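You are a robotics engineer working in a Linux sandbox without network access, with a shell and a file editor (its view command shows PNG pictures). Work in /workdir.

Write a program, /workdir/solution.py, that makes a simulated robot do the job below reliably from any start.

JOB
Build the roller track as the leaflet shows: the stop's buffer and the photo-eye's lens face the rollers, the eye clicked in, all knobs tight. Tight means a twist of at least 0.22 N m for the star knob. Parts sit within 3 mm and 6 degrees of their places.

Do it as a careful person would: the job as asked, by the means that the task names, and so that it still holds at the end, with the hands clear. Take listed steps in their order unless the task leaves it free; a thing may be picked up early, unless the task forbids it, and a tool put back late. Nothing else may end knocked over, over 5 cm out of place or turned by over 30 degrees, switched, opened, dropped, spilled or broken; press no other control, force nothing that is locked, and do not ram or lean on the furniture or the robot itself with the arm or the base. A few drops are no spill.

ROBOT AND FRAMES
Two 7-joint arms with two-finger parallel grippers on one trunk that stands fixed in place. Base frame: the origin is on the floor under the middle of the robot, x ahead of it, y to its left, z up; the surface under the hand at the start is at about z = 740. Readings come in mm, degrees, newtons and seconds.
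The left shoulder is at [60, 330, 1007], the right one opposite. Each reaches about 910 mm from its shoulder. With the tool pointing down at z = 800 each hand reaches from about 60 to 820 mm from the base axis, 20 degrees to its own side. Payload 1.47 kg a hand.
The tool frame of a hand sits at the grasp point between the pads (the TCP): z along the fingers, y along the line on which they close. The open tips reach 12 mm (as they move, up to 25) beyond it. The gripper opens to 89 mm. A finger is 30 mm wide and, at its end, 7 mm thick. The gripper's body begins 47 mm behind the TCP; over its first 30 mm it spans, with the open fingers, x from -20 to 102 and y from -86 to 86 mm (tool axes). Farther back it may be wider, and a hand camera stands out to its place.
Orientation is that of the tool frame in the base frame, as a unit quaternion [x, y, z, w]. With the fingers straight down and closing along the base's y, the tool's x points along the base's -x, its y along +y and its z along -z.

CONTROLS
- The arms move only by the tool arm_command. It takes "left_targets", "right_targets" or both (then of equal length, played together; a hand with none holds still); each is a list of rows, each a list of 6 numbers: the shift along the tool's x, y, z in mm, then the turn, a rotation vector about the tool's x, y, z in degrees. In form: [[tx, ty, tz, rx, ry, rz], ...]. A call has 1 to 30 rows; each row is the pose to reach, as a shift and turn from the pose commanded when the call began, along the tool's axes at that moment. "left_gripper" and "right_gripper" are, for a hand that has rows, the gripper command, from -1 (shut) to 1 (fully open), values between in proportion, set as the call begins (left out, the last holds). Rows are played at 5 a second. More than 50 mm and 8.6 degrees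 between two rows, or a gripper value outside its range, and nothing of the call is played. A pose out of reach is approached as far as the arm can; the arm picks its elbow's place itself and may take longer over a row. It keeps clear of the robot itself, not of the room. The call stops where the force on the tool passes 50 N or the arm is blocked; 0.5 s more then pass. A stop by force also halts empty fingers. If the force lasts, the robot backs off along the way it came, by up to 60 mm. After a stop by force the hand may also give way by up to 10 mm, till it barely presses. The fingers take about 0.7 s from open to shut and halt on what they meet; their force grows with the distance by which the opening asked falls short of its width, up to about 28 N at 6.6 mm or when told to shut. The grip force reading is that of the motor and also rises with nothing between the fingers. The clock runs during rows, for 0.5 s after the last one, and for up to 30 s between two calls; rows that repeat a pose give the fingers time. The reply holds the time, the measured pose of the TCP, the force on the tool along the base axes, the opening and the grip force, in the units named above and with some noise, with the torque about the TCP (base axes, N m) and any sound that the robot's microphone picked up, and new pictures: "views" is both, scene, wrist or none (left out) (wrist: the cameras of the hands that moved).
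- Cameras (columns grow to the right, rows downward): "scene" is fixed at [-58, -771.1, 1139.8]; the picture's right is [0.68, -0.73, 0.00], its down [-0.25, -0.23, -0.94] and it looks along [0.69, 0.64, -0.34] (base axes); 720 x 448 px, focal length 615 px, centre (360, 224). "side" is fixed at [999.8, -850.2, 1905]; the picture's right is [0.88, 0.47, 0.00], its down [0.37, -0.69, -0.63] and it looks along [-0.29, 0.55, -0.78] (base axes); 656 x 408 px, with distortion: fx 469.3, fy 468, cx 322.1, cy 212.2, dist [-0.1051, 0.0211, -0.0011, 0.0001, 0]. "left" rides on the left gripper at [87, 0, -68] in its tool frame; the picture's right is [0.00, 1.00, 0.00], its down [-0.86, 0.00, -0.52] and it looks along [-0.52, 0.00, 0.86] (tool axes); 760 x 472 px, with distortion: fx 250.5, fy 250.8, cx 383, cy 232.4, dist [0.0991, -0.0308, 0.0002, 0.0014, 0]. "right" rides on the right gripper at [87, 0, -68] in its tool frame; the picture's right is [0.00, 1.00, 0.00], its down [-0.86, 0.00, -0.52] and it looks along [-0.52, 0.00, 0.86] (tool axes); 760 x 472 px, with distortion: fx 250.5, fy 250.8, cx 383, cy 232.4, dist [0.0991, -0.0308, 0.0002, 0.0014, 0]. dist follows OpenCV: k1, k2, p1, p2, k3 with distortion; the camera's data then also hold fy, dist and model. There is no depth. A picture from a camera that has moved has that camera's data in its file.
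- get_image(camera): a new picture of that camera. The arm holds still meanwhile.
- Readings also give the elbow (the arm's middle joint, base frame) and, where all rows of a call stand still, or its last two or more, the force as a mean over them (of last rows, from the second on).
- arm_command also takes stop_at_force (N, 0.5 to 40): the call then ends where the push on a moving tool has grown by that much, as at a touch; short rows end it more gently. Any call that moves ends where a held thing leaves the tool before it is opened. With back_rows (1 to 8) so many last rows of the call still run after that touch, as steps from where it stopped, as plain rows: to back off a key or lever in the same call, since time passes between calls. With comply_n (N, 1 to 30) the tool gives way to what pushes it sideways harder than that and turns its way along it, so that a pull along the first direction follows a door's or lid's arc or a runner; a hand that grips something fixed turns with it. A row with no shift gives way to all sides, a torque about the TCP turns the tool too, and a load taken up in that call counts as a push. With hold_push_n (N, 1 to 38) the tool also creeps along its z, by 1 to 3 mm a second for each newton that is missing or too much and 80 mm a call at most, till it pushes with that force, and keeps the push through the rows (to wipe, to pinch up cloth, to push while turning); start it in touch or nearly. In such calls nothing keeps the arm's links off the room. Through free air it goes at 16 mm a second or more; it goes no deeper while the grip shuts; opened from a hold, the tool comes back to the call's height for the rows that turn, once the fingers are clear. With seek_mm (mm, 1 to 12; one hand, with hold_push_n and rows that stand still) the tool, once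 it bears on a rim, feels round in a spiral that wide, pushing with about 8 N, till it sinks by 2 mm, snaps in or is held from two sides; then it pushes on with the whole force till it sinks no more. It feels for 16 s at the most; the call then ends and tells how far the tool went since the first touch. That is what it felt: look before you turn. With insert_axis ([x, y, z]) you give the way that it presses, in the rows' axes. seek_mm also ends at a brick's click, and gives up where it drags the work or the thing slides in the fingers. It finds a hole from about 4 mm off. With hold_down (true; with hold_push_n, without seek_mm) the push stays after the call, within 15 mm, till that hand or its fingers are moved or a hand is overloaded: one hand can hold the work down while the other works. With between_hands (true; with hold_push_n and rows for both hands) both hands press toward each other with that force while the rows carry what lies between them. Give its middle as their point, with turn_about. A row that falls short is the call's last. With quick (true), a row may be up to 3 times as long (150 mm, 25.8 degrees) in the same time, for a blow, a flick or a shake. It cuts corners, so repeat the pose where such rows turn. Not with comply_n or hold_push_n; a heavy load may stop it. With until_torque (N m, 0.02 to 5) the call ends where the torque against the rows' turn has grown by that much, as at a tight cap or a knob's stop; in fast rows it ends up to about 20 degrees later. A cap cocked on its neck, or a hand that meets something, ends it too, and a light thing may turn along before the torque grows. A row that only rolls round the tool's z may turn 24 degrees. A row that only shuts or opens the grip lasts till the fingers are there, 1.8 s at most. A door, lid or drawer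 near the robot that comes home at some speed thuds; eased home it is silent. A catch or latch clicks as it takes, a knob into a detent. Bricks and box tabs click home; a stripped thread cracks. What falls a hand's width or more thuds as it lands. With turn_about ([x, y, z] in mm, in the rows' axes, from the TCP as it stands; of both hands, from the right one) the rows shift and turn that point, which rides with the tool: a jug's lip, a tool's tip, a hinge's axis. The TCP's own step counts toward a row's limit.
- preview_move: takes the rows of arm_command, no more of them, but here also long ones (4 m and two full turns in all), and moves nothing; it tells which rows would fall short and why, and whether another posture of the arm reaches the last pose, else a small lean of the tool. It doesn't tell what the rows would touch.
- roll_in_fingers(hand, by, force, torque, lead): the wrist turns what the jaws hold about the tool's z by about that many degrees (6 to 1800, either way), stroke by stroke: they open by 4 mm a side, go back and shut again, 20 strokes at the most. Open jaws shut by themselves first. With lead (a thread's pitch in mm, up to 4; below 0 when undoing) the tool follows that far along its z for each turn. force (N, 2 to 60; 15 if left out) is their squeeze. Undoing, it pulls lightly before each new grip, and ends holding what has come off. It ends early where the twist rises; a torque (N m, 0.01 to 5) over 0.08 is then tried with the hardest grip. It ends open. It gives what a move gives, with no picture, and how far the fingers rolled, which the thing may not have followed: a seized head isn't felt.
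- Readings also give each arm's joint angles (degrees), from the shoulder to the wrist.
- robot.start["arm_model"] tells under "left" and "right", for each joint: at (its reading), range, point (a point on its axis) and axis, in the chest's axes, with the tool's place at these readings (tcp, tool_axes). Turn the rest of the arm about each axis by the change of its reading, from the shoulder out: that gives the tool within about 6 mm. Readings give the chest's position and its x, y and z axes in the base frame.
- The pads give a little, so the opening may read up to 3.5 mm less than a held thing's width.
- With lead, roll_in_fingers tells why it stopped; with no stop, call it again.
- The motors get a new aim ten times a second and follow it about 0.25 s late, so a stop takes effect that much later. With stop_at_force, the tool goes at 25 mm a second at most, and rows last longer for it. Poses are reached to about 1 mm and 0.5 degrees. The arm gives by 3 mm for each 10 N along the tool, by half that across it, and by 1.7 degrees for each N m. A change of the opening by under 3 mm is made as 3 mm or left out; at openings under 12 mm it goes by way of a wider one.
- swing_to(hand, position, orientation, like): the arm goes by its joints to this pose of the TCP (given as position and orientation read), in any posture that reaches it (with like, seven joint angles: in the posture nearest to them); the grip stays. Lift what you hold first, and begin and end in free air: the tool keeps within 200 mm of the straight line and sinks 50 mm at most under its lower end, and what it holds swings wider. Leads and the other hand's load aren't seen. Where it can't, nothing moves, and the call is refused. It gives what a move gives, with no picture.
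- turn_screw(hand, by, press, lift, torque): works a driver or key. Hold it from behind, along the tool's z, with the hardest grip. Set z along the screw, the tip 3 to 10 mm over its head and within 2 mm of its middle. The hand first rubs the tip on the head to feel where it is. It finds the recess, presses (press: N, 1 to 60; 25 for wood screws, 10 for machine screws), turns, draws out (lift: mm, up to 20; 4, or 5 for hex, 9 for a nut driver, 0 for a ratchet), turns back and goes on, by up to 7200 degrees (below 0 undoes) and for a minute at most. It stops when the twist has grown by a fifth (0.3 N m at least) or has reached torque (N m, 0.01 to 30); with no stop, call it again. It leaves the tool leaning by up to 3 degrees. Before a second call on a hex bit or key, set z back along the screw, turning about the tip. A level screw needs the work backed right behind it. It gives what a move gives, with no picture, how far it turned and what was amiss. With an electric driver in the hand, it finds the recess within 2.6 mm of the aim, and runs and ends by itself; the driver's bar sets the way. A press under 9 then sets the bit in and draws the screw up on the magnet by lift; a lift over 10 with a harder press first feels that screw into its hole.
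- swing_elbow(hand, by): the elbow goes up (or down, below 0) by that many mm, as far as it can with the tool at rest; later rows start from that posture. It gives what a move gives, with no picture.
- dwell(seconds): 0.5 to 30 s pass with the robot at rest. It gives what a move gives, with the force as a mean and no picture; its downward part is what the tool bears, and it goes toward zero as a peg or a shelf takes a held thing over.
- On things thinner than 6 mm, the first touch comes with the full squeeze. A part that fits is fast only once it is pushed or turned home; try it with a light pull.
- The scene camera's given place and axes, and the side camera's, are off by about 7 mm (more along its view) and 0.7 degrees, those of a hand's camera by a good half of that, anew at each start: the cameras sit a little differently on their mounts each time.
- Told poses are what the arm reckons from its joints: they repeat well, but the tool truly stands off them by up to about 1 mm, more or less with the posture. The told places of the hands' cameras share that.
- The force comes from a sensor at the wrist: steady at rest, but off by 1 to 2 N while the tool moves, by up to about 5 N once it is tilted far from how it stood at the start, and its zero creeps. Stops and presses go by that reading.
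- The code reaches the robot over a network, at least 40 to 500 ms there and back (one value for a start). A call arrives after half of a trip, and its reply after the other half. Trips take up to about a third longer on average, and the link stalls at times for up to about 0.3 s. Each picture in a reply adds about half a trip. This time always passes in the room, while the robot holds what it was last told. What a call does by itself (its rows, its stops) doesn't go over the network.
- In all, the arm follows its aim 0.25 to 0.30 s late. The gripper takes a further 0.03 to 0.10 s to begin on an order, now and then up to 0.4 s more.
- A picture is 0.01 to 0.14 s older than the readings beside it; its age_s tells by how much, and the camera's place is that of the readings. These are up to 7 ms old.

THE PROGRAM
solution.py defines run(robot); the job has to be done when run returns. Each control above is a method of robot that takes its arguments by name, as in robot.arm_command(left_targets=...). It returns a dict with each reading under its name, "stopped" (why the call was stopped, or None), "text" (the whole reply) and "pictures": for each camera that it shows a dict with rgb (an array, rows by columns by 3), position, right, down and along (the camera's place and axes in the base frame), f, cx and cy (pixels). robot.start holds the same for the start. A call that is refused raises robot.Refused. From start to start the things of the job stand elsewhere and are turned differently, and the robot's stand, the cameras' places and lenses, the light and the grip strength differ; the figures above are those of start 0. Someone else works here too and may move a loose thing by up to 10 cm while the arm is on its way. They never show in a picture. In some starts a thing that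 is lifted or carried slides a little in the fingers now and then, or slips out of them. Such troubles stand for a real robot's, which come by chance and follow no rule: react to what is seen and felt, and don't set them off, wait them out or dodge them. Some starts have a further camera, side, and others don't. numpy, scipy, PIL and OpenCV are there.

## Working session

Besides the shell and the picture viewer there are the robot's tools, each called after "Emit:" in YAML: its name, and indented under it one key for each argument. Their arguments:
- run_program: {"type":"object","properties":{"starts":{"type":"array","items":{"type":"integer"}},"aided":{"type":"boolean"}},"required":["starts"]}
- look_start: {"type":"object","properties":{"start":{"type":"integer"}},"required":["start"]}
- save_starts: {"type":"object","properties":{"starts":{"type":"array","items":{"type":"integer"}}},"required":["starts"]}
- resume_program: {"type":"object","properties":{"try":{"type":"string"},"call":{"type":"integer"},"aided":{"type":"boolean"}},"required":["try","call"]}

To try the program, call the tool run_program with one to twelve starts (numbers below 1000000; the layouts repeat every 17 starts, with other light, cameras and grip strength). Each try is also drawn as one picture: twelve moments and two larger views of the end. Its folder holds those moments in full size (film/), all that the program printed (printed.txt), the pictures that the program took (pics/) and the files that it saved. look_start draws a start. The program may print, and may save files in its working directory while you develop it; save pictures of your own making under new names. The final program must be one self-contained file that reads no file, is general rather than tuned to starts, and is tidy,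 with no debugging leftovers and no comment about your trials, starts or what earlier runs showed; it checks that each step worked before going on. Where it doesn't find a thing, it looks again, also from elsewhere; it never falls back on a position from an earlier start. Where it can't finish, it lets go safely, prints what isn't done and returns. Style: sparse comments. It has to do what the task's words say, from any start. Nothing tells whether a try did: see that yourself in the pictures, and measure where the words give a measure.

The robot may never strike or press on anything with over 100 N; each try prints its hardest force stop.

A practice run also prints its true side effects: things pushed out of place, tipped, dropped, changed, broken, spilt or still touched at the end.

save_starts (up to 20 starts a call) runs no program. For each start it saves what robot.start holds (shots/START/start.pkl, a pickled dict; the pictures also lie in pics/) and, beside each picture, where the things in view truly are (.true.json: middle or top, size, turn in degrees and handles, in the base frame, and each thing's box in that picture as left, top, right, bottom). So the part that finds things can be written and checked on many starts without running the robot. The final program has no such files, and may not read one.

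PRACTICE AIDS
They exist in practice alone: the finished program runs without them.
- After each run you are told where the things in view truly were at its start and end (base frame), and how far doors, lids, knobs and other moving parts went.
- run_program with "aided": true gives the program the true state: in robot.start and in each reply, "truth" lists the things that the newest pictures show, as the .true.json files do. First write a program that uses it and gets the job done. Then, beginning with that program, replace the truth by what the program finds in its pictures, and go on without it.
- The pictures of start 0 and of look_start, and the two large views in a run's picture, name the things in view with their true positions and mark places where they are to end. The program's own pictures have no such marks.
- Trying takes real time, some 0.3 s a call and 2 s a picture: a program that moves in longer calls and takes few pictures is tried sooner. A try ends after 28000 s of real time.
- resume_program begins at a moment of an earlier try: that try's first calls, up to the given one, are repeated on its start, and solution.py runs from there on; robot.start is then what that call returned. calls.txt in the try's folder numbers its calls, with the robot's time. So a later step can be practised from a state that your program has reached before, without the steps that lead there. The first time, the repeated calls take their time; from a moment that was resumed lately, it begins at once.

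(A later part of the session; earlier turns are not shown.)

```bash
cd /workdir; cat src/d_arm.py src/e_plan.py
```

```text
# ---------------------------------------------------------------- arms

UPPER_ARM, FOREARM, WRIST = (293.0, 52.5), (342.5, 77.5), (247.0, 76.0)
FULL_OPEN = 88.7


class Arm:
    def __init__(self, robot, name):
        self.robot, self.name = robot, name
        self.side = 1 if name == "left" else -1
        self.signs = np.array([-self.side, 1] * 3 + [-self.side])
        self.shoulder = np.add(robot.start["chest position"], robot.start["arm_model"][name]["point"][0])
        self.mount, self.bench_tone = np.eye(4), USUAL_BENCH
        self.read(robot.start)
        self.aim, self.readings, self.opening, self.idle_force = self.pose, 1, FULL_OPEN, self.force
        self.load, self.held, self.load_width = None, None, 0.0
        self.load_seen, self.clicked = False, False

    def read(self, reply):
        self.reply = reply
        self.pose = shift(reply[self.name + "_position"])
        self.pose[:3, :3] = Rotation.from_quat(reply[self.name + "_orientation"]).as_matrix()
        self.joints = np.array(reply[self.name + "_joint angles"]) * self.signs
        self.width = reply[self.name + "_gripper_width"]
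        self.force = np.array(reply.get(self.name + "_mean force", reply[self.name + "_force"]), float)
        self.torque = np.array(reply[self.name + "_wrist_torque"], float)

    def solve(self, poses):
        """Joint angles with the arm in the plane of the tool's axis, and the reach that is left."""
        axis = poses[..., :3, 2]
        flange = poses[..., :3, 3] - WRIST[0] * axis - self.shoulder
        out = unit(flange - dot(flange, axis)[..., None] * axis)
        wrist = flange - WRIST[1] * out
        upper, fore = np.hypot(*UPPER_ARM), np.hypot(*FOREARM)
        span = np.clip(norm(wrist), 100, upper + fore - 0.1)
        back = np.degrees(np.arccos((upper ** 2 + span ** 2 - fore ** 2) / (2 * upper * span))
                          + np.arctan2(UPPER_ARM[1], UPPER_ARM[0]))
        ahead = np.degrees(np.arccos((fore ** 2 + span ** 2 - upper ** 2) / (2 * fore * span))
                           + np.arctan2(FOREARM[1], FOREARM[0]))
        pitch = np.degrees(np.arctan2(norm(wrist[..., :2]), wrist[..., 2]))
        bend = np.degrees(np.arctan2(dot(wrist, out), dot(wrist, axis)))
        joints = [bearing(wrist), pitch - back, 0 * span, back + ahead, 0 * span, bend - ahead,
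                  angle_about(axis, out, poses[..., :3, 0])]
        return np.stack(joints, axis=-1), upper + fore - norm(wrist)

    def strain(self, poses):
        """How awkward the poses are for the arm; infinite where it cannot take them."""
        joints, spare = self.solve(poses)
        across = np.cross(Z, unit((poses[..., :3, 3] - self.shoulder) * [1, 1, 0]))
        sideways, roll = np.abs(dot(poses[..., :3, 2], across)), np.abs(joints[..., 6])
        fine = (spare > 4) & (joints[..., 3] < 168) & (sideways < 0.7) & (roll < 150)
        fine &= poses[..., 1, 3] * self.side > -230
        cost = (np.maximum(30 - spare, 0) / 12) ** 2 + (roll / 125) ** 4 + (sideways / 0.4) ** 2
        return np.where(fine, cost + (np.maximum(20 - joints[..., 5], 0) / 30) ** 2, np.inf)

    def in_reach(self, pose):
        """The pose, drawn toward the shoulder as far as needed."""
        inward = unit((self.shoulder - pose[:3, 3]) * [1, 1, 0])
        while self.solve(pose)[1] < 4 and dot(self.shoulder - pose[:3, 3], inward) > 300:
            pose = shift(3 * inward) @ pose
        return pose

    def hull(self):
        """Points on the hand and its load, in the tool's frame."""
        points = hand_points(round(self.width / 10) * 10, 3)
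        return np.vstack(points + ((apply(self.held, self.load.kind.cloud),) if self.load else ()))

    def send(self, rows, **options):
        options[self.name + "_gripper"] = float(np.clip(2 * self.opening / FULL_OPEN - 1, -1, 1))
        options[self.name + "_targets"] = np.round(rows, 3).tolist()
        try:
            self.read(self.robot.arm_command(**options))
        except self.robot.Refused as refusal:
            log("  refused", refusal)  # dev
            raise Setback("a move was refused")
        self.clicked |= "snap" in self.reply["text"] or "click" in self.reply["text"]
        for l in self.reply["text"].split("\n"):  # dev
            if "heard" in l or "out of reach" in l or "clear" in l: log("  text", l[:150])  # dev
        return self.reply["stopped"]

    def expect(self, pose=None):
        """Keeps track of the commanded pose, which stops and short reaches reset unseen."""
        anchored = self.opening == 0 and not self.load
        if pose is None or "out of reach" in self.reply["text"] and norm((pose - self.pose)[:3, 3]) > 2:
            self.aim, self.readings = self.pose, 1
        elif anchored or norm(self.force - self.idle_force) > 4:
            self.aim = pose
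        else:
            self.readings = min(self.readings + 1, 6) if norm((pose - self.pose)[:3, 3]) < 2.5 else 1
            self.aim = blend(pose, self.pose, 1 / self.readings)

    def follow(self, poses, **options):
        """Plays the poses as rows; tells whether all were played."""
        for first in range(0, len(poses), 30):
            batch = poses[first:first + 30]
            steps = [inv(self.aim) @ pose for pose in batch]
            if self.send([np.r_[step[:3, 3], rotvec_of(step)] for step in steps], **options):
                self.expect()
                log("  stop", self.name, self.reply["stopped"][:110], self.pose[:3, 3], self.force)  # dev
                return False
            self.expect(batch[-1])
        return True

    def line(self, start, goal, step):
        count = int(max(norm((goal - start)[:3, 3]) / step, norm(rotvec_of(inv(start) @ goal)) / 8)) + 1
        return [blend(start, goal, (i + 1) / count) for i in range(count)]

    def move(self, goal, step=40, rest=1, **options):
        return self.follow(self.line(self.aim, goal, step) + [goal] * rest, **options)

    def confirm(self, goal, tolerance):
        if norm((goal - self.pose)[:3, 3]) > tolerance:
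            raise Setback("the hand did not get there")

    def grip(self, opening, rows=2):
        self.opening, aim = opening, self.aim
        if self.follow([aim] * rows):
            self.aim = aim

    def lower(self, goal, force, slow_at=()):
        """Goes down until it meets that force, slowly near the given heights over the goal."""
        start, poses = self.aim, []
        total = height = max(norm((goal - start)[:3, 3]), 0.1)
        while height > 0:
            height -= 1.5 if any(-3 < height - h < 6 for h in slow_at) else 4.5
            poses.append(blend(goal, start, max(height, 0) / total))
        free = self.follow(poses, stop_at_force=force)
        if free and norm((self.aim - self.pose)[:3, 3]) > 2:
            self.ease()
        return free

    def lift(self, height):
        """Goes up slowly; tells whether the load came along without resisting."""
        return self.lower(self.in_reach(raised(self.aim, height)), 14)

    def ease(self):
        """Takes back the push with which the hand bears on something."""
        self.move(self.pose, 5)

    def look(self):
        self.follow([self.aim], views="wrist")
        self.idle_force = self.force
        snapshot("look")  # dev
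        return View(self, self.reply["pictures"][self.name])

    def sweep(self, start, goal):
        """A straight way that turns the hand the way round that its last joint allows."""
        (lean0, yaw0), (lean1, yaw1) = lean_and_yaw(start), lean_and_yaw(goal)
        here, there = self.solve(np.array([start, goal]))[0]
        expected = (there - here) @ [1, 0, 0, 0, 0, 0, -1]
        yaw = expected + wrap(yaw1 - yaw0 - expected)
        travel = (goal - start)[:3, 3]
        count = int(max(norm(travel) / 38, (abs(yaw) + norm(lean1 - lean0)) / 8)) + 1
        return [shift(start[:3, 3] + travel * s) @ turn(lean0 + (lean1 - lean0) * s)
                @ turn(Z * (yaw0 + yaw * s)) @ DOWN for s in np.linspace(0, 1, count + 1)[1:]]

    def swing(self, goal):
        """Goes to a pose in free air and takes the elbow-up posture there."""
        with suppress(self.robot.Refused):
            self.read(self.robot.swing_to(
                hand=self.name, position=goal[:3, 3].tolist(),
                orientation=Rotation.from_matrix(goal[:3, :3]).as_quat().tolist(),
                like=(self.solve(goal)[0] * self.signs).tolist()))
            self.expect()

    def raise_elbow(self):
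        """Rows let the elbow drift sideways, which would bring a joint to its end."""
        if abs(self.joints[2]) > 30:
            log("  elbow", self.name, self.joints.round())  # dev
            with suppress(self.robot.Refused):
                self.read(self.robot.swing_elbow(hand=self.name, by=300))
                self.expect(self.aim)
        if abs(self.joints[2]) > 65:
            log("  elbow flipped", self.name, self.joints.round())  # dev
            high = self.in_reach(raised(self.aim, max(1040 - self.aim[2, 3], 0)))
            if self.move(high):
                self.swing(high)

    def home(self):
        return tool_pose([370, 400 * self.side, 1000], 180, 15)


# ---------------------------------------------------------------- room to move

GRID, GRID_CORNER, GRID_SHAPE = 2.0, np.array([0.0, -900.0]), (900, 650)
HAND_BOXES = (((-24, -52, -100), (24, 52, -46)), ((-38, -54, -150), (38, 54, -100)), ((-48, -48, -290), (48, 48, -150)),
              ((-63, -20, -133), (-30, 20, -88)), ((30, -7, -140), (90, 7, -90)), ((70, -17, -104), (112, 17, -62)))
FINGER_STEPS = ((15, 7, 0, 11), (15, 12.5, 11, 38), (14, 21, 38, 50), (14, 33, 50, 62), (8, 50, 62, 95))
LEAST_PLAY, HOVER, REGRASP_COST = 3.5, 60.0, 7.0

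Move = namedtuple("Move", "cost body arm grasp source target final")


def skin(low, high, step):
    axes = [np.linspace(a, b, int((abs(b - a) - 0.1) / step) + 2) for a, b in zip(low, high)]
    points = np.array(list(product(*axes)))
    return points[((points == low) | (points == high)).any(1)]


@lru_cache(None)
def hand_points(width, play):
    """Points on the fingers, open by that much on each side of the width, and on the rest of the hand."""
    tip, inner = tip_length(width), width / 2
    steps = [skin((-half, side * inner, tip - high), (half, side * (inner + play + thick), tip - low), 7.6 + low / 7)
             for half, thick, low, high in FINGER_STEPS for side in (-1, 1)]
    return np.vstack(steps[:4]), np.vstack(steps[4:] + [skin(*box, 17 if box[0][2] > -200 else 32) for box in HAND_BOXES])


class Relief:
    """The heights of the things on the bench, widened by 0, 2, 6 and 12 mm."""

    def __init__(self, bodies):
        self.heights = np.zeros(GRID_SHAPE, np.float32)
        solids = [apply(body.pose, solid) for body in bodies for solid in body.kind.shape.solids]
        for solid in sorted(solids, key=lambda points: points[:, 2].max()):
            paint(self.heights, (solid[:, :2] - GRID_CORNER) / GRID, float(solid[:, 2].max() - BENCH))
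        self.layers = cv2.merge([grown(self.heights, radius) for radius in (0, 1, 3, 6)])

    def under(self, points):
        return BENCH + sample(self.heights, (points[..., :2] - GRID_CORNER) / GRID)

    def gaps(self, poses, points):
        """For each pose and widening, the least height of the points over the things."""
        gaps = [np.zeros((0, 4))]
        for first in range(0, len(poses), 300):
            rows = np.float32(shift(-GRID_CORNER, -BENCH) @ poses[first:first + 300])
            x, y, z = (rows[:, i] @ np.float32(np.c_[points, np.ones(len(points))].T) for i in range(3))
            under = cv2.remap(self.layers, x / GRID, y / GRID, cv2.INTER_NEAREST)
            gaps.append(np.stack([(z - under[..., i]).min(1) for i in range(4)], axis=1))
        return np.vstack(gaps)

    def crowding(self, tools, width, play=LEAST_PLAY):
        """How tight it is for the hand at these poses; infinite where it would touch something."""
        fingers, bulk = (self.gaps(tools, points) for points in hand_points(width, play))
        cost = (fingers < [3, 1.5, 1.5, 1.5]) @ [1, 5, 1.5, 0.3] + (bulk < [0, 0, 3, 10]) @ [0, 0, 6, 1.5]
        return np.where((fingers[:, 0] > 1.5) & (bulk[:, 1] > 2), cost, np.inf)


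def grasp_options(arms, kind, pose, relief, rise, most=12):
    """For each arm and grasp of the part at this pose: the cost, and the twin of the pose to use."""
    tools = pose @ kind.twins @ kind.grasps[:, None]
    steep = tools[..., 2, 2] < -0.48
    costs = np.full((len(arms),) + steep.shape, np.inf)
    for arm, cost in zip(arms, costs):
        strain = np.maximum(arm.strain(tools[steep]), arm.strain(raised(tools[steep], rise)))
        cost[steep] = strain + (tools[steep][:, 2, 1] / 0.3) ** 2
        cost[cost > np.sort(cost, axis=1)[:, :most][:, -1:]] = np.inf
    for width in np.unique(kind.widths):
        chosen = np.isfinite(costs).any(0) & (kind.widths == width)[:, None]
        costs[:, chosen] += relief.crowding(tools[chosen], width)
    return costs.min(2).ravel(), costs.argmin(2).ravel()


def free_places(arms, kind, rests, relief, bench, taken):
    """Poses in which the part can be put down on the bench for a new grasp."""
    blocked = np.ones(GRID_SHAPE, np.uint8)
    paint(blocked, (bench[:, :2] - GRID_CORNER) / GRID, 0)
    for footprint in taken:
        paint(blocked, (footprint[:, :2] - GRID_CORNER) / GRID, 1)
    from_edge = cv2.distanceTransform(1 - blocked, cv2.DIST_L2, 3) * GRID
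    room = cv2.distanceTransform((relief.heights == 0).astype(np.uint8), cv2.DIST_L2, 3) * GRID
    spots = np.array(list(product(range(280, 780, 15), range(-540, 541, 15))), float)
    distances = np.array([norm(spots - arm.shoulder[:2]) for arm in arms])
    merit = (np.minimum(sample(room, (spots - GRID_CORNER) / GRID)[0], 80)
             - 0.15 * np.clip(distances.max(0) - 620, 0, 250) - 0.4 * np.maximum(distances.min(0) - 600, 0))
    spots, places = spots[np.argsort(-merit)], []
    for rest in rests:
        upright = is_upright(kind, rest)
        for yaw in [0] if upright else range(0, 360, 45):
            footprint = apply(turn(Z * yaw) @ rest, kind.cloud)[:, :2]
            cells = (spots[:, None] + footprint - GRID_CORNER) / GRID
            free = spots[(sample(room, cells).min(1) > 14) & (sample(from_edge, cells).min(1) > 12)]
            for _ in range(16 if upright else 8):
                if len(free):
                    places.append(shift(free[0], 0) @ turn(Z * yaw) @ rest)
                    free = free[norm(free - free[0]) > 75]
    return places


def rake_options(arms, body, relief):
    """Cost, arm, opening, tool pose and way of the strokes that draw a part to where it can be gripped."""
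    kind, middle, options = body.kind, body.middle(), []
    points = apply(body.pose, kind.cloud) - middle
    headings = bearing(body.pose[:3, :3] @ kind.length) + np.arange(90, 450, 180 if kind.length.any() else 30)
    insets = (9, 15) if kind.axis is None else (1.5, 9, 15)
    for heading, length in product(headings, (20, 40, 70)):
        way = turn(Z * heading)[:3, 0]
        path = np.array([shift(middle + way * along) for along in range(10, length + 1, 10)])
        if (relief.gaps(path, 0.9 * points)[:, 0].min() < -1
                or np.isinf(grasp_options(arms, kind, shift(length * way) @ body.pose, relief, HOVER)[0].min())):
            continue
        opening = min(round(np.ptp(points @ way)) + 8, FULL_OPEN)
        for arm, inset, side, lean in product(arms, insets, (-90, 90), (0, 15, 30, 45)):
            tips = middle + way * ((points @ way).min() + inset + opening / 2) + Z * (points[:, 2].max() + 4 + lean / 4)
            tool = tool_pose(tips, heading + side, lean) @ shift(0, 0, -tip_length(opening))
            tools = np.array([tool, shift(length * way) @ tool])
            cost = np.max(arm.strain(raised(tools, HOVER)) + relief.crowding(tools, opening, 0))
            options.append((cost + length / 5 + inset / 4 + lean / 30, arm, opening, tool, length * way))
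    return [option for option in options if np.isfinite(option[0])]


def plan_move(arms, body, goals, relief, places=(), later=None, skew=0):
    """The first move of the cheapest way to one of the goals, with new grasps at the given places.

    With the relief of a later time, the part is only put aside for then. With a skew, the
    closing fingers turn it by that angle."""
    kind, count = body.kind, len(body.kind.grasps)
    handling = (kind.costs + body.wariness).ravel() + REGRASP_COST
    skewed = about(body.middle(), turn(Z * skew)) @ body.pose
    start, start_twins = grasp_options(arms, kind, skewed, relief, HOVER)
    ends = [grasp_options(arms, kind, goal, later or relief, kind.entry + 12) for goal in goals]
    ends += [grasp_options(arms, kind, place, later or relief, HOVER, 4) for place in places]
    costs, twins = map(np.array, zip(*ends))
    to_go = np.r_[np.zeros(len(goals)), np.full(len(places), np.inf)]
    for _ in range(3):
        to_go = np.minimum(to_go, (costs + handling + (costs + to_go[:, None]).min(0)).min(1))
    totals = start + handling + costs + to_go[:, None]
    totals[:len(goals)] += np.inf if later or skew else 0
    end, choice = np.unravel_index(totals.argmin(), totals.shape)
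    return Move(totals[end, choice], body, arms[choice // count], choice % count,
                inv(body.pose) @ skewed @ kind.twins[start_twins[choice]],
                [*goals, *places][end] @ kind.twins[twins[end, choice]], end < len(goals))
```

```bash
cd /workdir; sed -n 1,400p src/f_job.py
```

```text
# ---------------------------------------------------------------- the job

FRAME_SLACK, ASKEW_SLACK = [3, 3, 0.4, 0.06, 0.06, 1.5], [8, 8, 8, 8, 8, 10]
STOP_TORQUE, PROOF_TORQUE, PITCH, KNOB_WIDTH = 0.36, 0.3, 1.25, 37.3
TRIES = 10
SEARCH_OFFSETS = ((0, 0, 0), (0, 0, 0), (0.9, 0, 0), (-0.9, 0, 0), (0, 0.9, 0), (0, -0.9, 0), (0, 0, 0.5), (0, 0, -0.5),
                  (1.3, 1.3, 0), (-1.3, -1.3, 0), (1.3, -1.3, 0), (-1.3, 1.3, 0),
                  (2.4, 0, 0), (-2.4, 0, 0), (0, 2.4, 0), (0, -2.4, 0))


class Unfinished(Exception):
    """The job cannot be finished."""


def cheapest(moves):
    return min(moves, key=lambda move: move.cost)


class Job:
    def __init__(self, robot):
        self.arms = [Arm(robot, name) for name in ("left", "right")]
        self.bodies, self.frame, self.bench, self.taken = [], None, None, []
        self.working, self.move, self.step = None, None, 0

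    def loose(self, *kinds):
        return [body for body in self.bodies if body.kind in kinds and body.seat is None]

    def missing(self, kind):
        return kind.count - sum(body.kind is kind for body in self.bodies)

    def others(self, body):
        return [other for other in self.bodies if other is not body]

    def relief(self, without=None):
        return Relief(self.others(without))

    # ------------------------------------------------------------ getting about

    def margin(self, arm):
        """The height to keep over things; a missing part may lie on top of them."""
        return 55 if any(self.missing(kind) for kind in PARTS) else 24 if arm.load else 12

    def route(self, arm, goal):
        """A way to the goal that keeps the hand and its load clear of everything."""
        relief, points, margin = self.relief(arm.load), arm.hull(), self.margin(arm)
        best, best_gap = None, -np.inf
        for inward, height in product((0, 70, 140, 220), range(800, 1085, 25)):
            corners = []
            for pose in (arm.aim, goal):
                pull = inward * unit((arm.shoulder - pose[:3, 3]) * [1, 1, 0]) * (pose[0, 3] > 560)
                corners.append(arm.in_reach(shift(pull + Z * max(height - pose[2, 3], 0)) @ pose))
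            across = [arm.in_reach(pose) for pose in arm.sweep(*corners)]
            fine = np.array([blend(a, b, s) for a, b in zip(corners[:1] + across, across) for s in (0.3, 0.65, 1)])
            slopes = np.array([blend(a, b, s) for a, b in zip((arm.aim, goal), corners) for s in np.arange(1, 9) / 8])
            floor = relief.gaps(np.array([arm.aim, goal]), points)[:, 0].min()
            gap = min(relief.gaps(fine, points)[:, 3].min() - margin,
                      (fine[:, 2] @ np.c_[points, np.ones(len(points))].T).min() - BENCH - 48,
                      relief.gaps(slopes, points)[:, 0].min() - min(floor, 5) + 1)
            if gap > best_gap:
                best_gap, best = gap, [pose for a, b in zip(corners[:1] + across, across) for pose in arm.line(a, b, 45)]
                if norm((corners[0] - arm.aim)[:3, 3]) > 2:
                    best = arm.line(arm.aim, corners[0], 35) + corners[:1] + best
                if norm((corners[1] - goal)[:3, 3]) > 2:
                    best = best + corners[1:] + arm.line(corners[1], goal, 25)
            if gap > 0:
                break
        log("  route", arm.name, goal[:3, 3], "inward", inward, "height", height, "gap", best_gap, len(best))  # dev
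        if best_gap < -3 - margin:
            raise Setback("there is no clear way")
        return best + [goal]

    def travel(self, arm, goal, opening=FULL_OPEN):
        if self.working not in (None, arm):
            self.park(self.working)
        self.working = arm
        if not arm.load:
            arm.opening = opening
        arm.raise_elbow()
        arrived = arm.follow(self.route(arm, goal))
        self.check_load(arm)
        if not arrived:
            raise Setback("the hand was stopped on its way")
        arm.confirm(goal, 15)

    def park(self, arm):
        self.travel(arm, arm.home())
        if abs(arm.joints[2]) > 15:
            arm.swing(arm.home())

    def check_load(self, arm):
        if arm.load:
            arm.load.pose = arm.pose @ arm.held
            if abs(arm.width - arm.load_width) > 4:
                raise Setback(f"the {arm.load.kind.name} slipped out")

    # ------------------------------------------------------------ looking

    def overview(self, arm, extra=False):
        side = arm.side
        if extra:
            return [tool_pose([260, 480 * side, 930], 180, 5), tool_pose([480, 560 * side, 920], 180 + 30 * side, 25),
                    tool_pose([720, 480 * side, 900], 180, 35), tool_pose([330, 150 * side, 930], 180 - 60 * side, 10)]
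        return [tool_pose([500, 400 * side, 950], 180, 25), tool_pose([650, 400 * side, 950], 180, 33),
                tool_pose([470, 130 * side, 960], 180 - 20 * side, 25)]

    def frame_view(self, arm, place):
        x, y, side = place[0], place[1], arm.side
        return [tool_pose([x - 40, y + 60 * side, 940], 90 * side, 10),
                tool_pose([x - 40, y + 120 * side, 940], -90 * side, 10),
                tool_pose([x, y + 40 * side, 930], 180 - 25 * side, 25),
                tool_pose([x + 50, y + 100 * side, 915], 180 - 25 * side, 30)]

    def tour(self, arm, poses):
        """Pictures from those of the poses that the hand can get to."""
        views, relief = [], self.relief(arm.load)
        points = arm.hull() if arm.load else np.vstack(hand_points(FULL_OPEN, 3))
        for pose in map(arm.in_reach, poses):
            with suppress(Setback):
                gap = relief.gaps(pose[None], points)[0, 3]
                self.travel(arm, arm.in_reach(raised(pose, max(self.margin(arm) - gap, 0))))
                views.append(arm.look())
        return views

    def survey(self):
        views = []
        for arm in self.arms:
            arm.swing(arm.home())
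            views.append(arm.look())
        for arm in self.arms:
            views += self.tour(arm, self.overview(arm))
            for hunch in frame_hunches(views)[:1]:
                views += self.tour(arm, self.frame_view(arm, hunch[:3, 3]))
        for arm in self.arms[::-1]:
            if not self.find_frame(views):
                views += self.tour(arm, self.overview(arm, True))
        if not self.find_frame(views):
            raise Unfinished("the track frame was not found")
        x, y = self.frame.pose[:2, 3]
        behind = (np.array([x + 100, y - 400]), np.array([x + 600, y + 400]))
        self.bodies += find(LEAFLET, views, self.bodies, None, 1, behind)
        self.bodies += find(RACK, views, self.bodies, None, 1)
        self.find_parts(views)
        for arm in self.arms[::-1]:
            if any(self.missing(kind) for kind in PARTS):
                views += self.tour(arm, self.overview(arm, True))
                self.find_parts(views)
        for body in self.loose(*PARTS):
            body.oriented = body.oriented or orient(body, views, self.bodies)
            refit(body, nearest_views(views, body.middle()) or views, self.bodies, resting_slack(body.kind))
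        for body in self.bodies: log("have", body.kind.name, body.middle(), bearing(body.pose[:, 0]))  # dev

    def find_frame(self, views):
        guesses = [] if self.frame else [Body(FRAME, pose) for pose in frame_hunches(views)]
        guesses.sort(key=lambda body: -fit(body, views, [], resting_slack(), (20, 14, 10, 7)))
        for guess in guesses:
            calibrate(guess, views)
            frame = max((Body(FRAME, guess.pose @ change) for change in FRAME_LOOKALIKES),
                        key=lambda body: fit(body, views, [], FRAME_SLACK, (4, 2.5, 2)))
            score = calibrate(frame, views)
            log("frame", score, frame.pose[:3, 3], bearing(frame.pose[:, 0]))  # dev
            if score > 0.62:
                self.frame, self.bodies = frame, [frame]
                break
            uncalibrate(views)
        return self.frame is not None

    def find_parts(self, views):
        self.bench = bench_outline(views)
        for kind in PARTS:
            if self.missing(kind):
                usual = kind.rests[:2 if kind in (STEEL, RUBBER) else 1]
                self.bodies += find(kind, views, self.bodies, self.bench, self.missing(kind), rests=usual)

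    def locate(self, body, views):
        """Brings a loose part's pose up to date; gives how well it fits the pictures."""
        before, others = body.pose, self.others(body)
        score = refit(body, views, others, resting_slack())
        if score < 0.3:
            body.pose = before
        area, thorough = around(body.middle(), 130), len(views) > 1
        for rival in find(body.kind, views, others, self.bench, 1, area, thorough=thorough) if score < 0.62 else ():
            better = refit(rival, views, others, resting_slack())
            log("  rival", body.kind.name, score, better, rival.middle() - body.middle())  # dev
            if better > max(score + 0.08, 0.5):
                body.pose, body.oriented, score = rival.pose, rival.oriented, better
        return score

    def inspect(self, place):
        """Looks at a place from three sides and locates the loose parts that lie there."""
        arm = min(self.arms, key=lambda arm: norm(arm.shoulder - place))
        ground = self.relief().under(np.vstack([circle(place, Z, radius, 16)[0] for radius in (40, 80)]))
        ahead = shift(place[:2], min(ground.mean() - BENCH, 70)) @ turn(Z * bearing(place - arm.shoulder))
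        views = self.tour(arm, [ahead @ tool_pose([-50 - abs(yaw) / 3, -1.3 * yaw, 895], 180 + yaw, 22)
                                for yaw in (-50, 0, 50)])
        for body in self.loose(*PARTS):
            near = nearest_views(views, body.middle())
            if near and norm(apply(body.pose, body.kind.cloud)[:, :2] - place[:2]).min() < 140:
                before = body.middle()  # dev
                self.locate(body, near)
                log("  inspected", body.kind.name, body.middle(), body.middle() - before)  # dev
        return views

    def spot(self, kind, views, area=WORK_AREA):
        """Tells whether the pictures show a missing part; one that lies on other things gets a second look."""
        found = (find(kind, views, self.bodies, self.bench, 1, area, thorough=True)
                 or find(kind, views, self.bodies, self.bench, 1, area, slack=ASKEW_SLACK, thorough=True))
        least = max([LEAST_MERIT] + [body.merit + 0.12 for body in found])
        for body in find_perched(kind, views, self.bodies, self.bench, area, self.relief(), least):
            self.bodies.append(body)
            place = body.middle()
            views = self.inspect(place)
            self.bodies.remove(body)
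            found = find_perched(kind, views, self.bodies, self.bench, around(place, 70), self.relief()) or found
        for body in found:
            self.bodies.append(body)
            body.oriented = orient(body, views, self.bodies) if kind.marks else True
            log("search", kind.name, body.middle(), body.pose[2, :3], body.merit)  # dev
        return bool(found)

    def search(self, kind, near=None):
        """Looks for a missing part near the given place, and then all over the bench."""
        views = [] if near is None else self.inspect(near)
        if views and self.spot(kind, views, around(near, 260)):
            return
        for arm in sorted(self.arms, key=lambda arm: arm is not self.working):
            for poses in (self.overview(arm), self.frame_view(arm, self.frame.pose[:3, 3]), self.overview(arm, True)):
                views = self.tour(arm, poses)
                if views and self.spot(kind, views):
                    return
        log("search", kind.name, "nothing")  # dev

    def look_for(self, body):
        if body in self.bodies:
            self.bodies.remove(body)
            self.search(body.kind, body.middle())

    def place_frame(self, pose):
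        self.frame.pose = levelled(pose)
        for body in self.bodies:
            if body.seat is not None:
                body.pose = self.frame.pose @ body.seat

    def find_frame_again(self):
        arm, before = self.working, self.frame.pose
        views = self.tour(arm, [tool_pose(before[:3, 3] + [-60, 60 * arm.side, 250], 180 + yaw, 20) for yaw in (-40, 0, 40)])
        trials = [(0.5, before)]
        guesses = [before] + frame_hunches(views, around(before[:3, 3], 330)) if views else []
        for pose in [guess for guess in guesses if guess[:, 0] @ before[:, 0] > 0]:
            for reaches in ((20, 14), (10, 7), (4, 2.5, 2)):
                self.place_frame(pose)
                score, pose = fit(self.frame, views, self.bodies, resting_slack(), reaches), self.frame.pose
            trials.append((score, pose))
        score, pose = max(trials, key=lambda trial: trial[0])
        log("frame again", score, (inv(before) @ pose)[:3, 3], rotvec_of(inv(before) @ pose))  # dev
        self.place_frame(pose)

    def track_frame(self, view):
        """Refines the frame's place, and gives it as this view shows it."""
        before = self.frame.pose
        if len(view.visible_edges(self.frame, self.bodies)[0]) < 40:
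            return before
        rails = [body for body in self.bodies if body.kind is RAIL and body.step in range(self.step)]
        score = fit(self.frame, [view], self.bodies, FRAME_SLACK, (8, 4, 2.5, 2), riders=rails)
        log("  frame", score, (inv(before) @ self.frame.pose)[:3, 3], rotvec_of(inv(before) @ self.frame.pose))  # dev
        if score < 0.45:
            self.place_frame(before)
            self.find_frame_again()
            raise Setback("the frame was not where it had been")
        seen = self.frame.pose
        self.place_frame(seen)
        return seen

    def is_reversed(self, body, view):
        """Tells whether the part's marks show it the other way round than it was taken to be."""
        before = body.pose
        if body.kind is EYE and orient(body, [view], self.bodies):
            body.oriented = True
        else:
            body.pose = before
        return norm(rotvec_of(inv(before) @ body.pose)) > 90

    def measure_load(self, arm):
        """Finds how the part sits between the fingers; gives the picture."""
        view = arm.look()
        self.check_load(arm)
        body = arm.load
        score = fit_in_hand(body, view, apply(arm.pose, Z * (tip_length(arm.load_width) - 6)))
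        log("  load", score, body.middle() - apply(arm.pose @ arm.held, body.kind.middle), rotvec_of(inv(arm.pose) @ body.pose @ inv(arm.held)))  # dev
        arm.load_seen = score > 0.5
        if not arm.load_seen:
            body.pose = arm.pose @ arm.held
        backward = arm.load_seen and self.is_reversed(body, view)
        arm.held = inv(arm.pose) @ body.pose
        if backward:
            raise Setback(f"the {body.kind.name} is held the wrong way round")
        return view

    def identify(self, body):
        """Looks at a part from its corners until it is known which way round it lies."""
        views, relief = [], self.relief()
        for yaw in bearing(body.pose[:, 1]) + np.array([45, 225, 135, 315, 0, 180, 90, 270]):
            options = [(arm, shift(body.middle()) @ turn(Z * yaw) @ tool_pose([back, 0, height], 0, lean))
                       for arm in self.arms for back, height, lean in
                       ((0, 70, 0), (0, 70, -15), (30, 90, 0), (-60, 90, -15), (-170, 80, 60))]
            costs = [arm.strain(pose) + relief.crowding(pose[None], FULL_OPEN, 10)[0] for arm, pose in options]
            arm, pose = options[np.argmin(costs)]
            new = self.tour(arm, [pose]) if np.isfinite(min(costs)) else []
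            views += new
            if new and self.locate(body, views) < 0.4:
                self.look_for(body)
                raise Setback(f"the {body.kind.name} was not where it had been")
            if new and orient(body, views, self.bodies):
                body.oriented = True
                return

    # ------------------------------------------------------------ handling

    def widest_play(self, body, tool, width):
        relief = self.relief(body)
        least = relief.crowding(tool[None], width)[0]
        for play in (14, 9, 6):
            if width + 2 * play < FULL_OPEN and relief.crowding(tool[None], width, play)[0] <= least + 0.5 < np.inf:
                return play
        return LEAST_PLAY

    def draw_out(self, arm):
        """Slides the load along its length if it lies under a mounted rail."""
        body, rails = arm.load, Relief([other for other in self.bodies if other.kind is RAIL and other.seat is not None])
        slides = [shift(along * body.pose[:3, :3] @ body.kind.length) for along in sorted(range(-120, 121, 10), key=abs)]
        first = np.argmax(rails.gaps(np.array(slides) @ body.pose, body.kind.cloud)[:, 2] > -12)
        if first:
            log("  draw out", slides[first][:3, 3])  # dev
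            arm.lower(slides[first] @ arm.aim, 14)

    def pick(self, move):
        arm, body, kind = move.arm, move.body, move.body.kind
        grasp, width = kind.grasps[move.grasp], kind.widths[move.grasp]
        planned, self.move = body.pose @ move.source @ grasp, move
        self.travel(arm, raised(planned, HOVER))
        view, lost = arm.look(), False
        score = -1  # dev
        if not view.is_screened(body, self.bodies):
            score = self.locate(body, [view])
            lost = score < 0.3
            if score > 0.45:
                self.is_reversed(body, view)
        tool = body.pose @ move.source @ grasp
        log("  seen", kind.name, score, (tool - planned)[:3, 3], rotvec_of(tool @ inv(planned)))  # dev
        if lost or norm((tool - planned)[:3, 3]) > 12 or norm(rotvec_of(inv(planned) @ tool)) > 10:
            self.move = None
            if lost:
                self.look_for(body)
            raise Setback(f"the {kind.name} was not where it had been")
        arm.opening = width + 2 * self.widest_play(body, tool, width)
        arm.move(raised(tool, 40), rest=2)
        if not arm.lower(tool, 7):
            raise Setback("the fingers met something")
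        arm.confirm(tool, 3.5)
        before = body.pose
        score = self.locate(body, [arm.look()])
        log("  close", score, (body.pose - before)[:3, 3], rotvec_of(body.pose @ inv(before)))  # dev
        if score > 0.5 and norm(body.middle() - apply(before, kind.middle)) > 12:
            raise Setback(f"the {kind.name} is no longer between the fingers")
        body.pose = before
        arm.grip(0, 3)
        log("  gripped", arm.width, (arm.pose - tool)[:3, 3], arm.force)  # dev
        if abs(arm.width - width + 1) > 3:
            raise Setback(f"the fingers missed the {kind.name}")
        arm.load, arm.held, arm.load_width = body, inv(grasp), width
        on_frame = apply(body.pose, kind.cloud)[:, 2].min() > BENCH + 20
        self.draw_out(arm)
        free = arm.lift(kind.entry + 10 if on_frame else 15)
        mischief(self, arm)  # dev
        self.check_load(arm)
        if not free:
            self.let_go(arm)
            raise Setback(f"the {kind.name} is stuck")

    def let_go(self, arm):
        body, closing = arm.load, arm.pose[:3, 1]
        body.pose = arm.pose @ arm.held
        arm.load = None
        arm.grip(arm.load_width + 2 * min(6, self.widest_play(body, arm.pose, arm.load_width)))
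        arm.move(arm.in_reach(shift(45 * unit(Z - closing * closing[2])) @ arm.aim), 15, 0)

    def put_down(self, arm, place):
        self.travel(arm, raised(place @ inv(arm.held), HOVER))
        self.measure_load(arm)
        tool = place @ inv(arm.held)
        arm.move(raised(tool, 45))
        arm.lower(raised(tool, -12), 4, (12,))
        self.check_load(arm)
        log("  put down", (arm.pose - tool)[:3, 3], arm.force)  # dev
        if arm.pose[2, 3] - tool[2, 3] > 8:
            self.measure_load(arm)
            if arm.load_seen and arm.load.middle()[2] > apply(place, arm.load.kind.middle)[2] + 8:
                self.taken.append(apply(place, arm.load.kind.cloud))
                raise Setback("the place is not free")
        body = arm.load
        self.let_go(arm)
```

```bash
cd /workdir; sed -n 400,780p src/f_job.py
```

```text
        self.let_go(arm)
        body.pose = shift(body.middle()[:2] - apply(place, body.kind.middle)[:2], 0) @ place
        if not arm.load_seen:
            self.look_for(body)
        elif body.toppled():
            self.inspect(body.middle())

    def set_aside(self, arm):
        """Puts the load on a free place that the present grasp allows."""
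        body, relief = arm.load, self.relief(arm.load)
        places = np.array([place @ twin for place in self.staging_places(body, relief, True)
                           for twin in (EYE.flips if body.kind is EYE else body.kind.twins)]).reshape(-1, 4, 4)
        tools = places @ inv(arm.held)
        costs = np.maximum(arm.strain(tools), arm.strain(raised(tools, HOVER))) + (tools[:, 2, 1] / 0.15) ** 2
        costs += 6 * (1 + tools[:, 2, 2]) + 15 * np.array([Body(body.kind, place).toppled() for place in places])
        costs += 9 * (norm(tools[:, :2, 3] - arm.pose[:2, 3]) < 30)
        best = np.argsort(costs)[:300]
        costs = costs[best] + relief.crowding(raised(tools[best], 6), arm.load_width)
        if not np.isfinite(costs).any():
            raise Setback(f"there is no place for the {body.kind.name}")
        self.put_down(arm, places[best[costs.argmin()]])

    def line_up(self, arm, seat):
        """Brings the load over its seat; gives the tool's pose for seating it."""
        kind, entry = arm.load.kind, arm.load.kind.entry
        tool = self.frame.pose @ seat @ inv(arm.held)
        heights = [entry + 12] * 3
        if norm((tool - arm.aim)[:2, 3]) > 25:
            over_studs = STUD_TOP + 15 - apply(seat, kind.cloud)[:, 2].min()
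            choices = np.linspace(max(over_studs, entry + 32), entry + 20, 6)
            heights[:0] = [height for height in choices if np.isfinite(arm.strain(raised(tool, height)))][:1]
        for height in heights:
            planned = tool
            if norm((planned - arm.aim)[:2, 3]) > 25:
                self.travel(arm, raised(planned, height))
            else:
                arm.move(raised(planned, height), 15)
            tool = self.track_frame(self.measure_load(arm)) @ seat @ inv(arm.held)
            if not arm.load_seen and (height == heights[-1] or kind.length.any()):
                raise Setback(f"the {kind.name} is not held as it should be")
            moved, turned = norm((tool - planned)[:3, 3]), norm(rotvec_of(inv(tool) @ planned))
            if moved > 4 or turned > 4:
                room = self.relief(arm.load).crowding(raised(tool, 3)[None], arm.load_width, 1)[0]
                if turned > 20 or not np.isfinite(room + arm.strain(raised(tool, entry + 6))):
                    raise Setback(f"the {kind.name} has slid too far in the fingers")
            elif height == heights[-1]:
                break
        arm.move(raised(tool, entry + 6), 15)
        self.check_load(arm)
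        arm.confirm(raised(tool, entry + 6), 3.5)
        log("  above", inv(self.frame.pose)[:3, :3] @ (arm.pose - tool)[:3, 3], rotvec_of(arm.pose @ inv(tool)))  # dev
        return tool

    def click_in(self, arm):
        """Pushes down ever harder until the load is heard to snap in."""
        touch = arm.aim
        for depth in range(10, 50, 4):
            if arm.clicked or (arm.force - arm.idle_force)[2] > 36:
                break
            arm.move(raised(touch, -depth), 4, 3)
            log("  pushed", depth, arm.pose[2, 3] - touch[2, 3], arm.force, arm.clicked)  # dev
        arm.ease()
        return arm.clicked

    def insert(self, arm, seat):
        body, kind = arm.load, arm.load.kind
        for x, y, yaw in SEARCH_OFFSETS:
            tool, arm.clicked = self.line_up(arm, shift(x, y, 0) @ seat @ turn(seat[2, :3] * yaw)), False
            arm.lower(raised(tool, -6), 6, (kind.entry + 6, 6))
            left = arm.pose[2, 3] - tool[2, 3]
            log("  lowered", (x, y, yaw), "left", left, "of", kind.entry, inv(self.frame.pose)[:3, :3] @ (arm.pose - tool)[:3, 3], arm.force, arm.torque)  # dev
            self.check_load(arm)
            if not -4.5 < left < kind.caught and abs(left - kind.entry) > 3:
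                self.measure_load(arm)
                left = body.middle()[2] - apply(self.frame.pose @ seat, kind.middle)[2]
            if -4.5 < left < kind.caught and (kind is not EYE or self.click_in(arm)):
                return
            self.check_load(arm)
            if not arm.lift(max(kind.entry + 8 - left, 8)):
                break
        raise Setback(f"the {kind.name} does not go in")

    def sits(self, arm, body, seat):
        """Looks for the part at its seat and over it; gives how well it was seen, and whether it is seated."""
        for rise in (0, 40):
            if rise:
                arm.move(arm.in_reach(raised(arm.aim, rise)))
            view = arm.look()
            goal, trials = self.track_frame(view) @ seat, []
            for height in (0, 0.5 * body.kind.entry, body.kind.entry):
                if not trials or trials[0][0] < 0.62:
                    body.pose = raised(goal, height)
                    score = refit(body, [view], self.bodies, [3, 3, 3, 2, 2, 12 if body.kind is KNOB else 2])
                    trials.append((score - 0.1 * (height > 0), body.pose))
            score, body.pose = max(trials, key=lambda trial: trial[0])
            off, askew = norm(body.middle() - apply(goal, body.kind.middle)), norm(rotvec_of(inv(goal) @ body.pose))
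            log("  verify", body.kind.name, score, body.middle() - apply(goal, body.kind.middle), rotvec_of(inv(goal) @ body.pose))  # dev
            if score > 0.42 and off < 3 and askew < 5:
                return score, True
        return score, False

    def mount(self, move, seat):
        arm, body = move.arm, move.body
        self.insert(arm, inv(self.frame.pose) @ move.target)
        self.let_go(arm)
        body.step, body.seat = self.step, seat
        score, seated = self.sits(arm, body, seat)
        if seated or body.kind is EYE:
            body.pose = self.frame.pose @ seat
            return
        body.step = body.seat = self.move = None
        if score < 0.42:
            self.look_for(body)
        raise Setback(f"the {body.kind.name} does not sit right")

    # ------------------------------------------------------------ knobs

    def best_stroke(self, knob):
        """The arm, grasp, first yaw and angle with which the knob is turned quickest."""
        relief, yaws, strokes = self.relief(knob), np.arange(0, -360, -4), []
        for arm, lean in product(self.arms, (0, 8, 15, 22, 30)):
            grasp = tool_pose((0, 0, 22), 0, lean) @ shift(0, 0, 8 - tip_length(KNOB_WIDTH))
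            tools = np.array([shift(knob.pose[:3, 3]) @ turn(Z * yaw) @ grasp for yaw in yaws])
            fine = np.isfinite(arm.strain(raised(tools, 25)) + relief.crowding(raised(tools, -7), KNOB_WIDTH, 5))
            for first in np.nonzero(fine & ~np.roll(fine, 1))[0]:
                angle = 4 * np.roll(fine, -first).argmin() - 8
                pace = angle / (5 + abs(angle) / (20 if lean else 60)) * (1 + 0.1 * (arm is self.working))
                strokes += [(pace, arm, grasp, yaws[first] - 2, angle)] * int(angle > 20)
        if not strokes:
            raise Setback("the star knob is out of reach")
        return max(strokes, key=lambda stroke: stroke[0])[1:]

    def holds_twist(self, arm, grasp):
        """Grips the knob anew and twists it slowly; tells whether it bears the proof torque."""
        def twist():
            return (arm.torque - np.cross((arm.pose @ inv(grasp) - arm.pose)[:3, 3], arm.force) / 1000)[2]

        arm.grip(KNOB_WIDTH + 10, 3)
        idle = twist()
        arm.grip(0, 3)
        for _ in range(12):
            arm.move(arm.aim @ inv(grasp) @ turn(-2 * Z) @ grasp, rest=2)
            log("  twist", twist() - idle, arm.force, arm.torque)  # dev
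            if twist() - idle > PROOF_TORQUE:
                return True
        return False

    def tighten(self, knob):
        arm, grasp, yaw, angle = self.best_stroke(knob)
        log("  strokes", arm.name, lean_and_yaw(grasp)[0], yaw, angle)  # dev
        quick = 23.5 if grasp[2, 2] < -0.999 else 8

        def start():
            return shift(knob.pose[:3, 3]) @ turn(Z * yaw) @ grasp

        def turned(pose, a, b, step):
            count = int(np.ceil(abs(b - a) / step))
            return [pose @ inv(grasp) @ turn(-Z * t) @ grasp for t in np.linspace(a, b, count + 1)[1:]]

        def turned_since(pose):
            return (20 - bearing((grasp @ inv(pose) @ arm.pose @ inv(grasp))[:, 0])) % 360 - 20

        self.travel(arm, raised(start(), 35), KNOB_WIDTH + 14)
        self.track_frame(arm.look())
        arm.move(raised(start(), 25))
        if not arm.lower(start(), 7):
            raise Setback("the fingers met something")
        for _ in range(int(3600 / angle) + 2):
            arm.confirm(start(), 4)
            arm.grip(0)
            if arm.width < 20:
                knob.step = knob.seat = None
            if abs(arm.width - KNOB_WIDTH) > 3.5:
                raise Setback("the fingers missed the star knob")
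            arm.move(raised(arm.aim, -1.2), rest=0)
            first = arm.aim
            fast = np.clip((knob.seat[2, 3] - KNOB_TIGHT - 1) / PITCH * 360, 0, angle)
            stopped = not arm.follow(turned(first, 0, fast, quick) + turned(first, fast, angle, 8), until_torque=STOP_TORQUE)
            tight = stopped and self.holds_twist(arm, grasp)
            reached = turned_since(first)
            log("  turned", reached, knob.seat[2, 3] - reached / 360 * PITCH, arm.width, arm.force, arm.torque, tight)  # dev
            arm.grip(KNOB_WIDTH + 10, 1)
            knob.seat = shift(knob.seat[:2, 3], max(KNOB_TIGHT, knob.seat[2, 3] - reached / 360 * PITCH))
            knob.pose = self.frame.pose @ knob.seat
            if tight:
                arm.move(arm.in_reach(raised(arm.aim, 40)), 15, 0)
                home = shift(knob.seat[:2, 3], KNOB_TIGHT)
                if knob.seat[2, 3] < KNOB_TIGHT + 1 or self.sits(arm, knob, home)[1]:
                    knob.seat, knob.pose = home, self.frame.pose @ home
                    return
                raise Setback("the star knob binds above its seat")
            arm.follow(turned(arm.aim, 0, -reached, quick) + [start()])
        raise Setback("the star knob does not get tight")

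    # ------------------------------------------------------------ steps

    def staging_places(self, body, relief, every_rest=False):
        kind = body.kind
        rests = kind.rests if every_rest else [kind.resting(np.eye(4))]
        if body.pose[2, 2] < 0.9 and kind is EYE:
            rests = rests + [kind.resting(body.pose)]
        return free_places(self.arms, kind, rests, relief, self.bench, self.taken)

    def choose_move(self, kind, goal):
        reliefs = {body: self.relief(body) for body in self.loose(kind)}
        best = cheapest(plan_move(self.arms, body, [goal], relief) for body, relief in reliefs.items())
        for every_rest, skews in ((False, [0]), (True, [0, 15, -15, 28, -28] if kind is EYE else [0])):
            for (body, relief), skew in product(reliefs.items(), skews):
                if best.cost > (1000 if every_rest else 2 * REGRASP_COST + 4):
                    places = self.staging_places(body, relief, every_rest)
                    best = cheapest([best, plan_move(self.arms, body, [goal], relief, places, skew=skew)])
        return best

    def shift_to(self, body, rest):
        """Moves a loose part to any other free place, where it is let go in the given pose."""
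        places = free_places(self.arms, body.kind, [rest], self.relief(), self.bench, self.taken)
        move = places and plan_move(self.arms, body, places, self.relief(body))
        if not move or not np.isfinite(move.cost):
            return False
        log("shift", body.kind.name, move.arm.name, move.cost, move.target[:3, 3])  # dev
        self.pick(move)
        self.put_down(move.arm, move.target)
        return True

    def rake(self, body):
        """Draws a hemmed-in part into the open with one fingertip."""
        rakes = [] if body.racked() else rake_options(self.arms, body, self.relief(body))
        if not rakes:
            return False
        arm, opening, tool, way = min(rakes, key=lambda rake: rake[0])[1:]
        log("rake", body.kind.name, body.middle(), arm.name, opening, tool[:3, 3], lean_and_yaw(tool), way)  # dev
        self.travel(arm, raised(tool, HOVER), opening)
        arm.lower(raised(tool, -18), 4)
        log("  touched", (arm.pose - tool)[:3, 3], arm.force)  # dev
        arm.move(raised(arm.aim, -2))
        log("  pressed", (arm.pose - tool)[:3, 3], arm.force)  # dev
        arm.move(shift(way) @ arm.aim, 4, stop_at_force=14)
        log("  raked", (arm.pose - tool)[:3, 3], arm.force)  # dev
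        arm.move(arm.in_reach(raised(arm.aim, 50)), 15, 0)
        return True

    def free_up(self, kind):
        """Tips over a part that lies the wrong way up, clears a neighbour away from it, or parts the two."""
        for body in self.loose(kind):
            if kind.brink is not None and body.toppled() and self.shift_to(body, kind.brink):
                return
        pairs = [(cdist(apply(body.pose, kind.cloud), apply(other.pose, other.kind.cloud)).min(), other)
                 for body in self.loose(kind) for other in self.loose(*PARTS) if other is not body]
        neighbours = [other for distance, other in sorted(pairs, key=lambda pair: pair[0]) if distance < 50]
        if any(self.shift_to(other, other.kind.resting(other.pose)) for other in neighbours):
            return
        for body in self.loose(kind) + neighbours:
            if self.rake(body):
                break
        else:
            body = self.loose(kind)[0]
        self.look_for(body)
        raise Setback(f"the {kind.name} cannot be gripped")

    def make_room(self):
        """Puts aside the parts that could no longer be gripped once this step is done."""
        kind, seat = STEPS[self.step]
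        coming = Body(kind, self.frame.pose @ seat)
        for later_kind, later_seat in dict(STEPS[self.step + 1:]).items():
            for body in self.loose(later_kind):
                now, later = self.relief(body), Relief(self.others(body) + [coming])
                costs = [(grasp_options(self.arms, later_kind, body.pose, relief, HOVER)[0]
                          + np.tile(later_kind.costs, 2)).min() for relief in (now, later)]
                if costs[1] > costs[0] + REGRASP_COST:
                    move = plan_move(self.arms, body, [self.frame.pose @ later_seat], now,
                                     self.staging_places(body, later), later)
                    log("aside", later_kind.name, costs, move.cost, move.target[:3, 3])  # dev
                    if np.isfinite(move.cost):
                        self.pick(move)
                        self.put_down(move.arm, move.target)

    def advance(self, kind, seat):
        """Makes one move toward mounting a part."""
        if not self.loose(kind):
            self.search(kind)
        if not self.loose(kind):
            raise Setback(f"no {kind.name} was found")
        for body in self.loose(kind):
            if not body.oriented:
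                self.identify(body)
        move = self.choose_move(kind, self.frame.pose @ seat)
        log("move", kind.name, seat[:3, 3], move.arm.name, "cost", move.cost, "from", move.body.middle(), "to", move.target[:3, 3], "lean", norm(lean_and_yaw(move.target @ kind.grasps[move.grasp])[0]))  # dev
        if not np.isfinite(move.cost):
            self.free_up(kind)
        elif move.final and not move.body.oriented:
            self.shift_to(move.body, kind.resting(move.body.pose))
        else:
            self.pick(move)
            self.mount(move, seat) if move.final else self.put_down(move.arm, move.target)
        self.move = None

    def do_step(self):
        kind, seat = STEPS[self.step]
        if kind is STOP:
            self.make_room()
        for _ in range(6):
            mounted = [body for body in self.bodies if body.step == self.step]
            if mounted:
                return self.tighten(mounted[0]) if kind is KNOB else None
            self.advance(kind, seat)
        raise Setback(f"the {kind.name} cannot be brought to its seat")

    def empty_hand(self):
        """Puts down what the working hand holds and lifts it clear; gives a part that it has lost."""
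        arm = self.working
        body = arm.load
        if body:
            arm.grip(0, 3)
            body.pose = arm.pose @ arm.held
            if abs(arm.width - arm.load_width) < 4:
                return self.set_aside(arm) if arm.lift(body.kind.entry + 10) else self.let_go(arm)
            arm.load = None
        arm.grip(min(arm.width + 8 * (arm.opening == 0), FULL_OPEN))
        arm.move(arm.in_reach(raised(arm.aim, 50)), 15, 0)
        return body

    def recover(self):
        move, self.move = self.move, None
        held = self.working.load
        if move:
            grasps = move.body.kind.grasps
            alike = np.einsum("gij,ij->g", grasps[:, :3, :3], grasps[move.grasp, :3, :3]) > 2.99
            move.body.wariness[self.arms.index(move.arm)] += 1 + 2 * alike
        lost = self.empty_hand()
        if lost:
            self.look_for(lost)
        elif move and not held and move.body in self.loose(*PARTS):
            self.look_for(move.body) if move.body.wariness.max() > 3 else self.inspect(move.body.middle())

    def build(self):
        first = resume(self)  # dev
        if first is None:  # dev
          self.survey()
        while self.step < len(STEPS):
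            snapshot("step")  # dev
            for attempt in range(TRIES):
                try:
                    if attempt:
                        self.recover()
                    self.do_step()
                    break
                except Setback as setback:
                    trouble = setback
                    print(f"Step {self.step + 1} of {len(STEPS)}: {setback}.")
                    log("SETBACK", setback)  # dev
            else:
                raise Unfinished(trouble)
            self.step += 1

    def retire(self):
        """Leaves the hands empty and clear of the work."""
        arm = self.working
        for _ in range(3):
            with suppress(Setback):
                if self.step < len(STEPS):
                    self.empty_hand()
                return self.park(arm)
        with suppress(Setback):
            if arm.load:
                arm.lower(raised(arm.aim, BENCH - arm.aim[2, 3]), 4)
                self.let_go(arm)
            arm.move(arm.in_reach(raised(arm.aim, max(1000 - arm.aim[2, 3], 0))))


def run(robot):
    job = Job(robot)
    JOB[:] = [job]  # dev
    try:
        job.build()
    except (Unfinished, Setback) as trouble:
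        print(f"Stopped, as {trouble}. Not done:", ", ".join(kind.name for kind, _ in STEPS[job.step:]))
    if job.working:
        job.retire()
```

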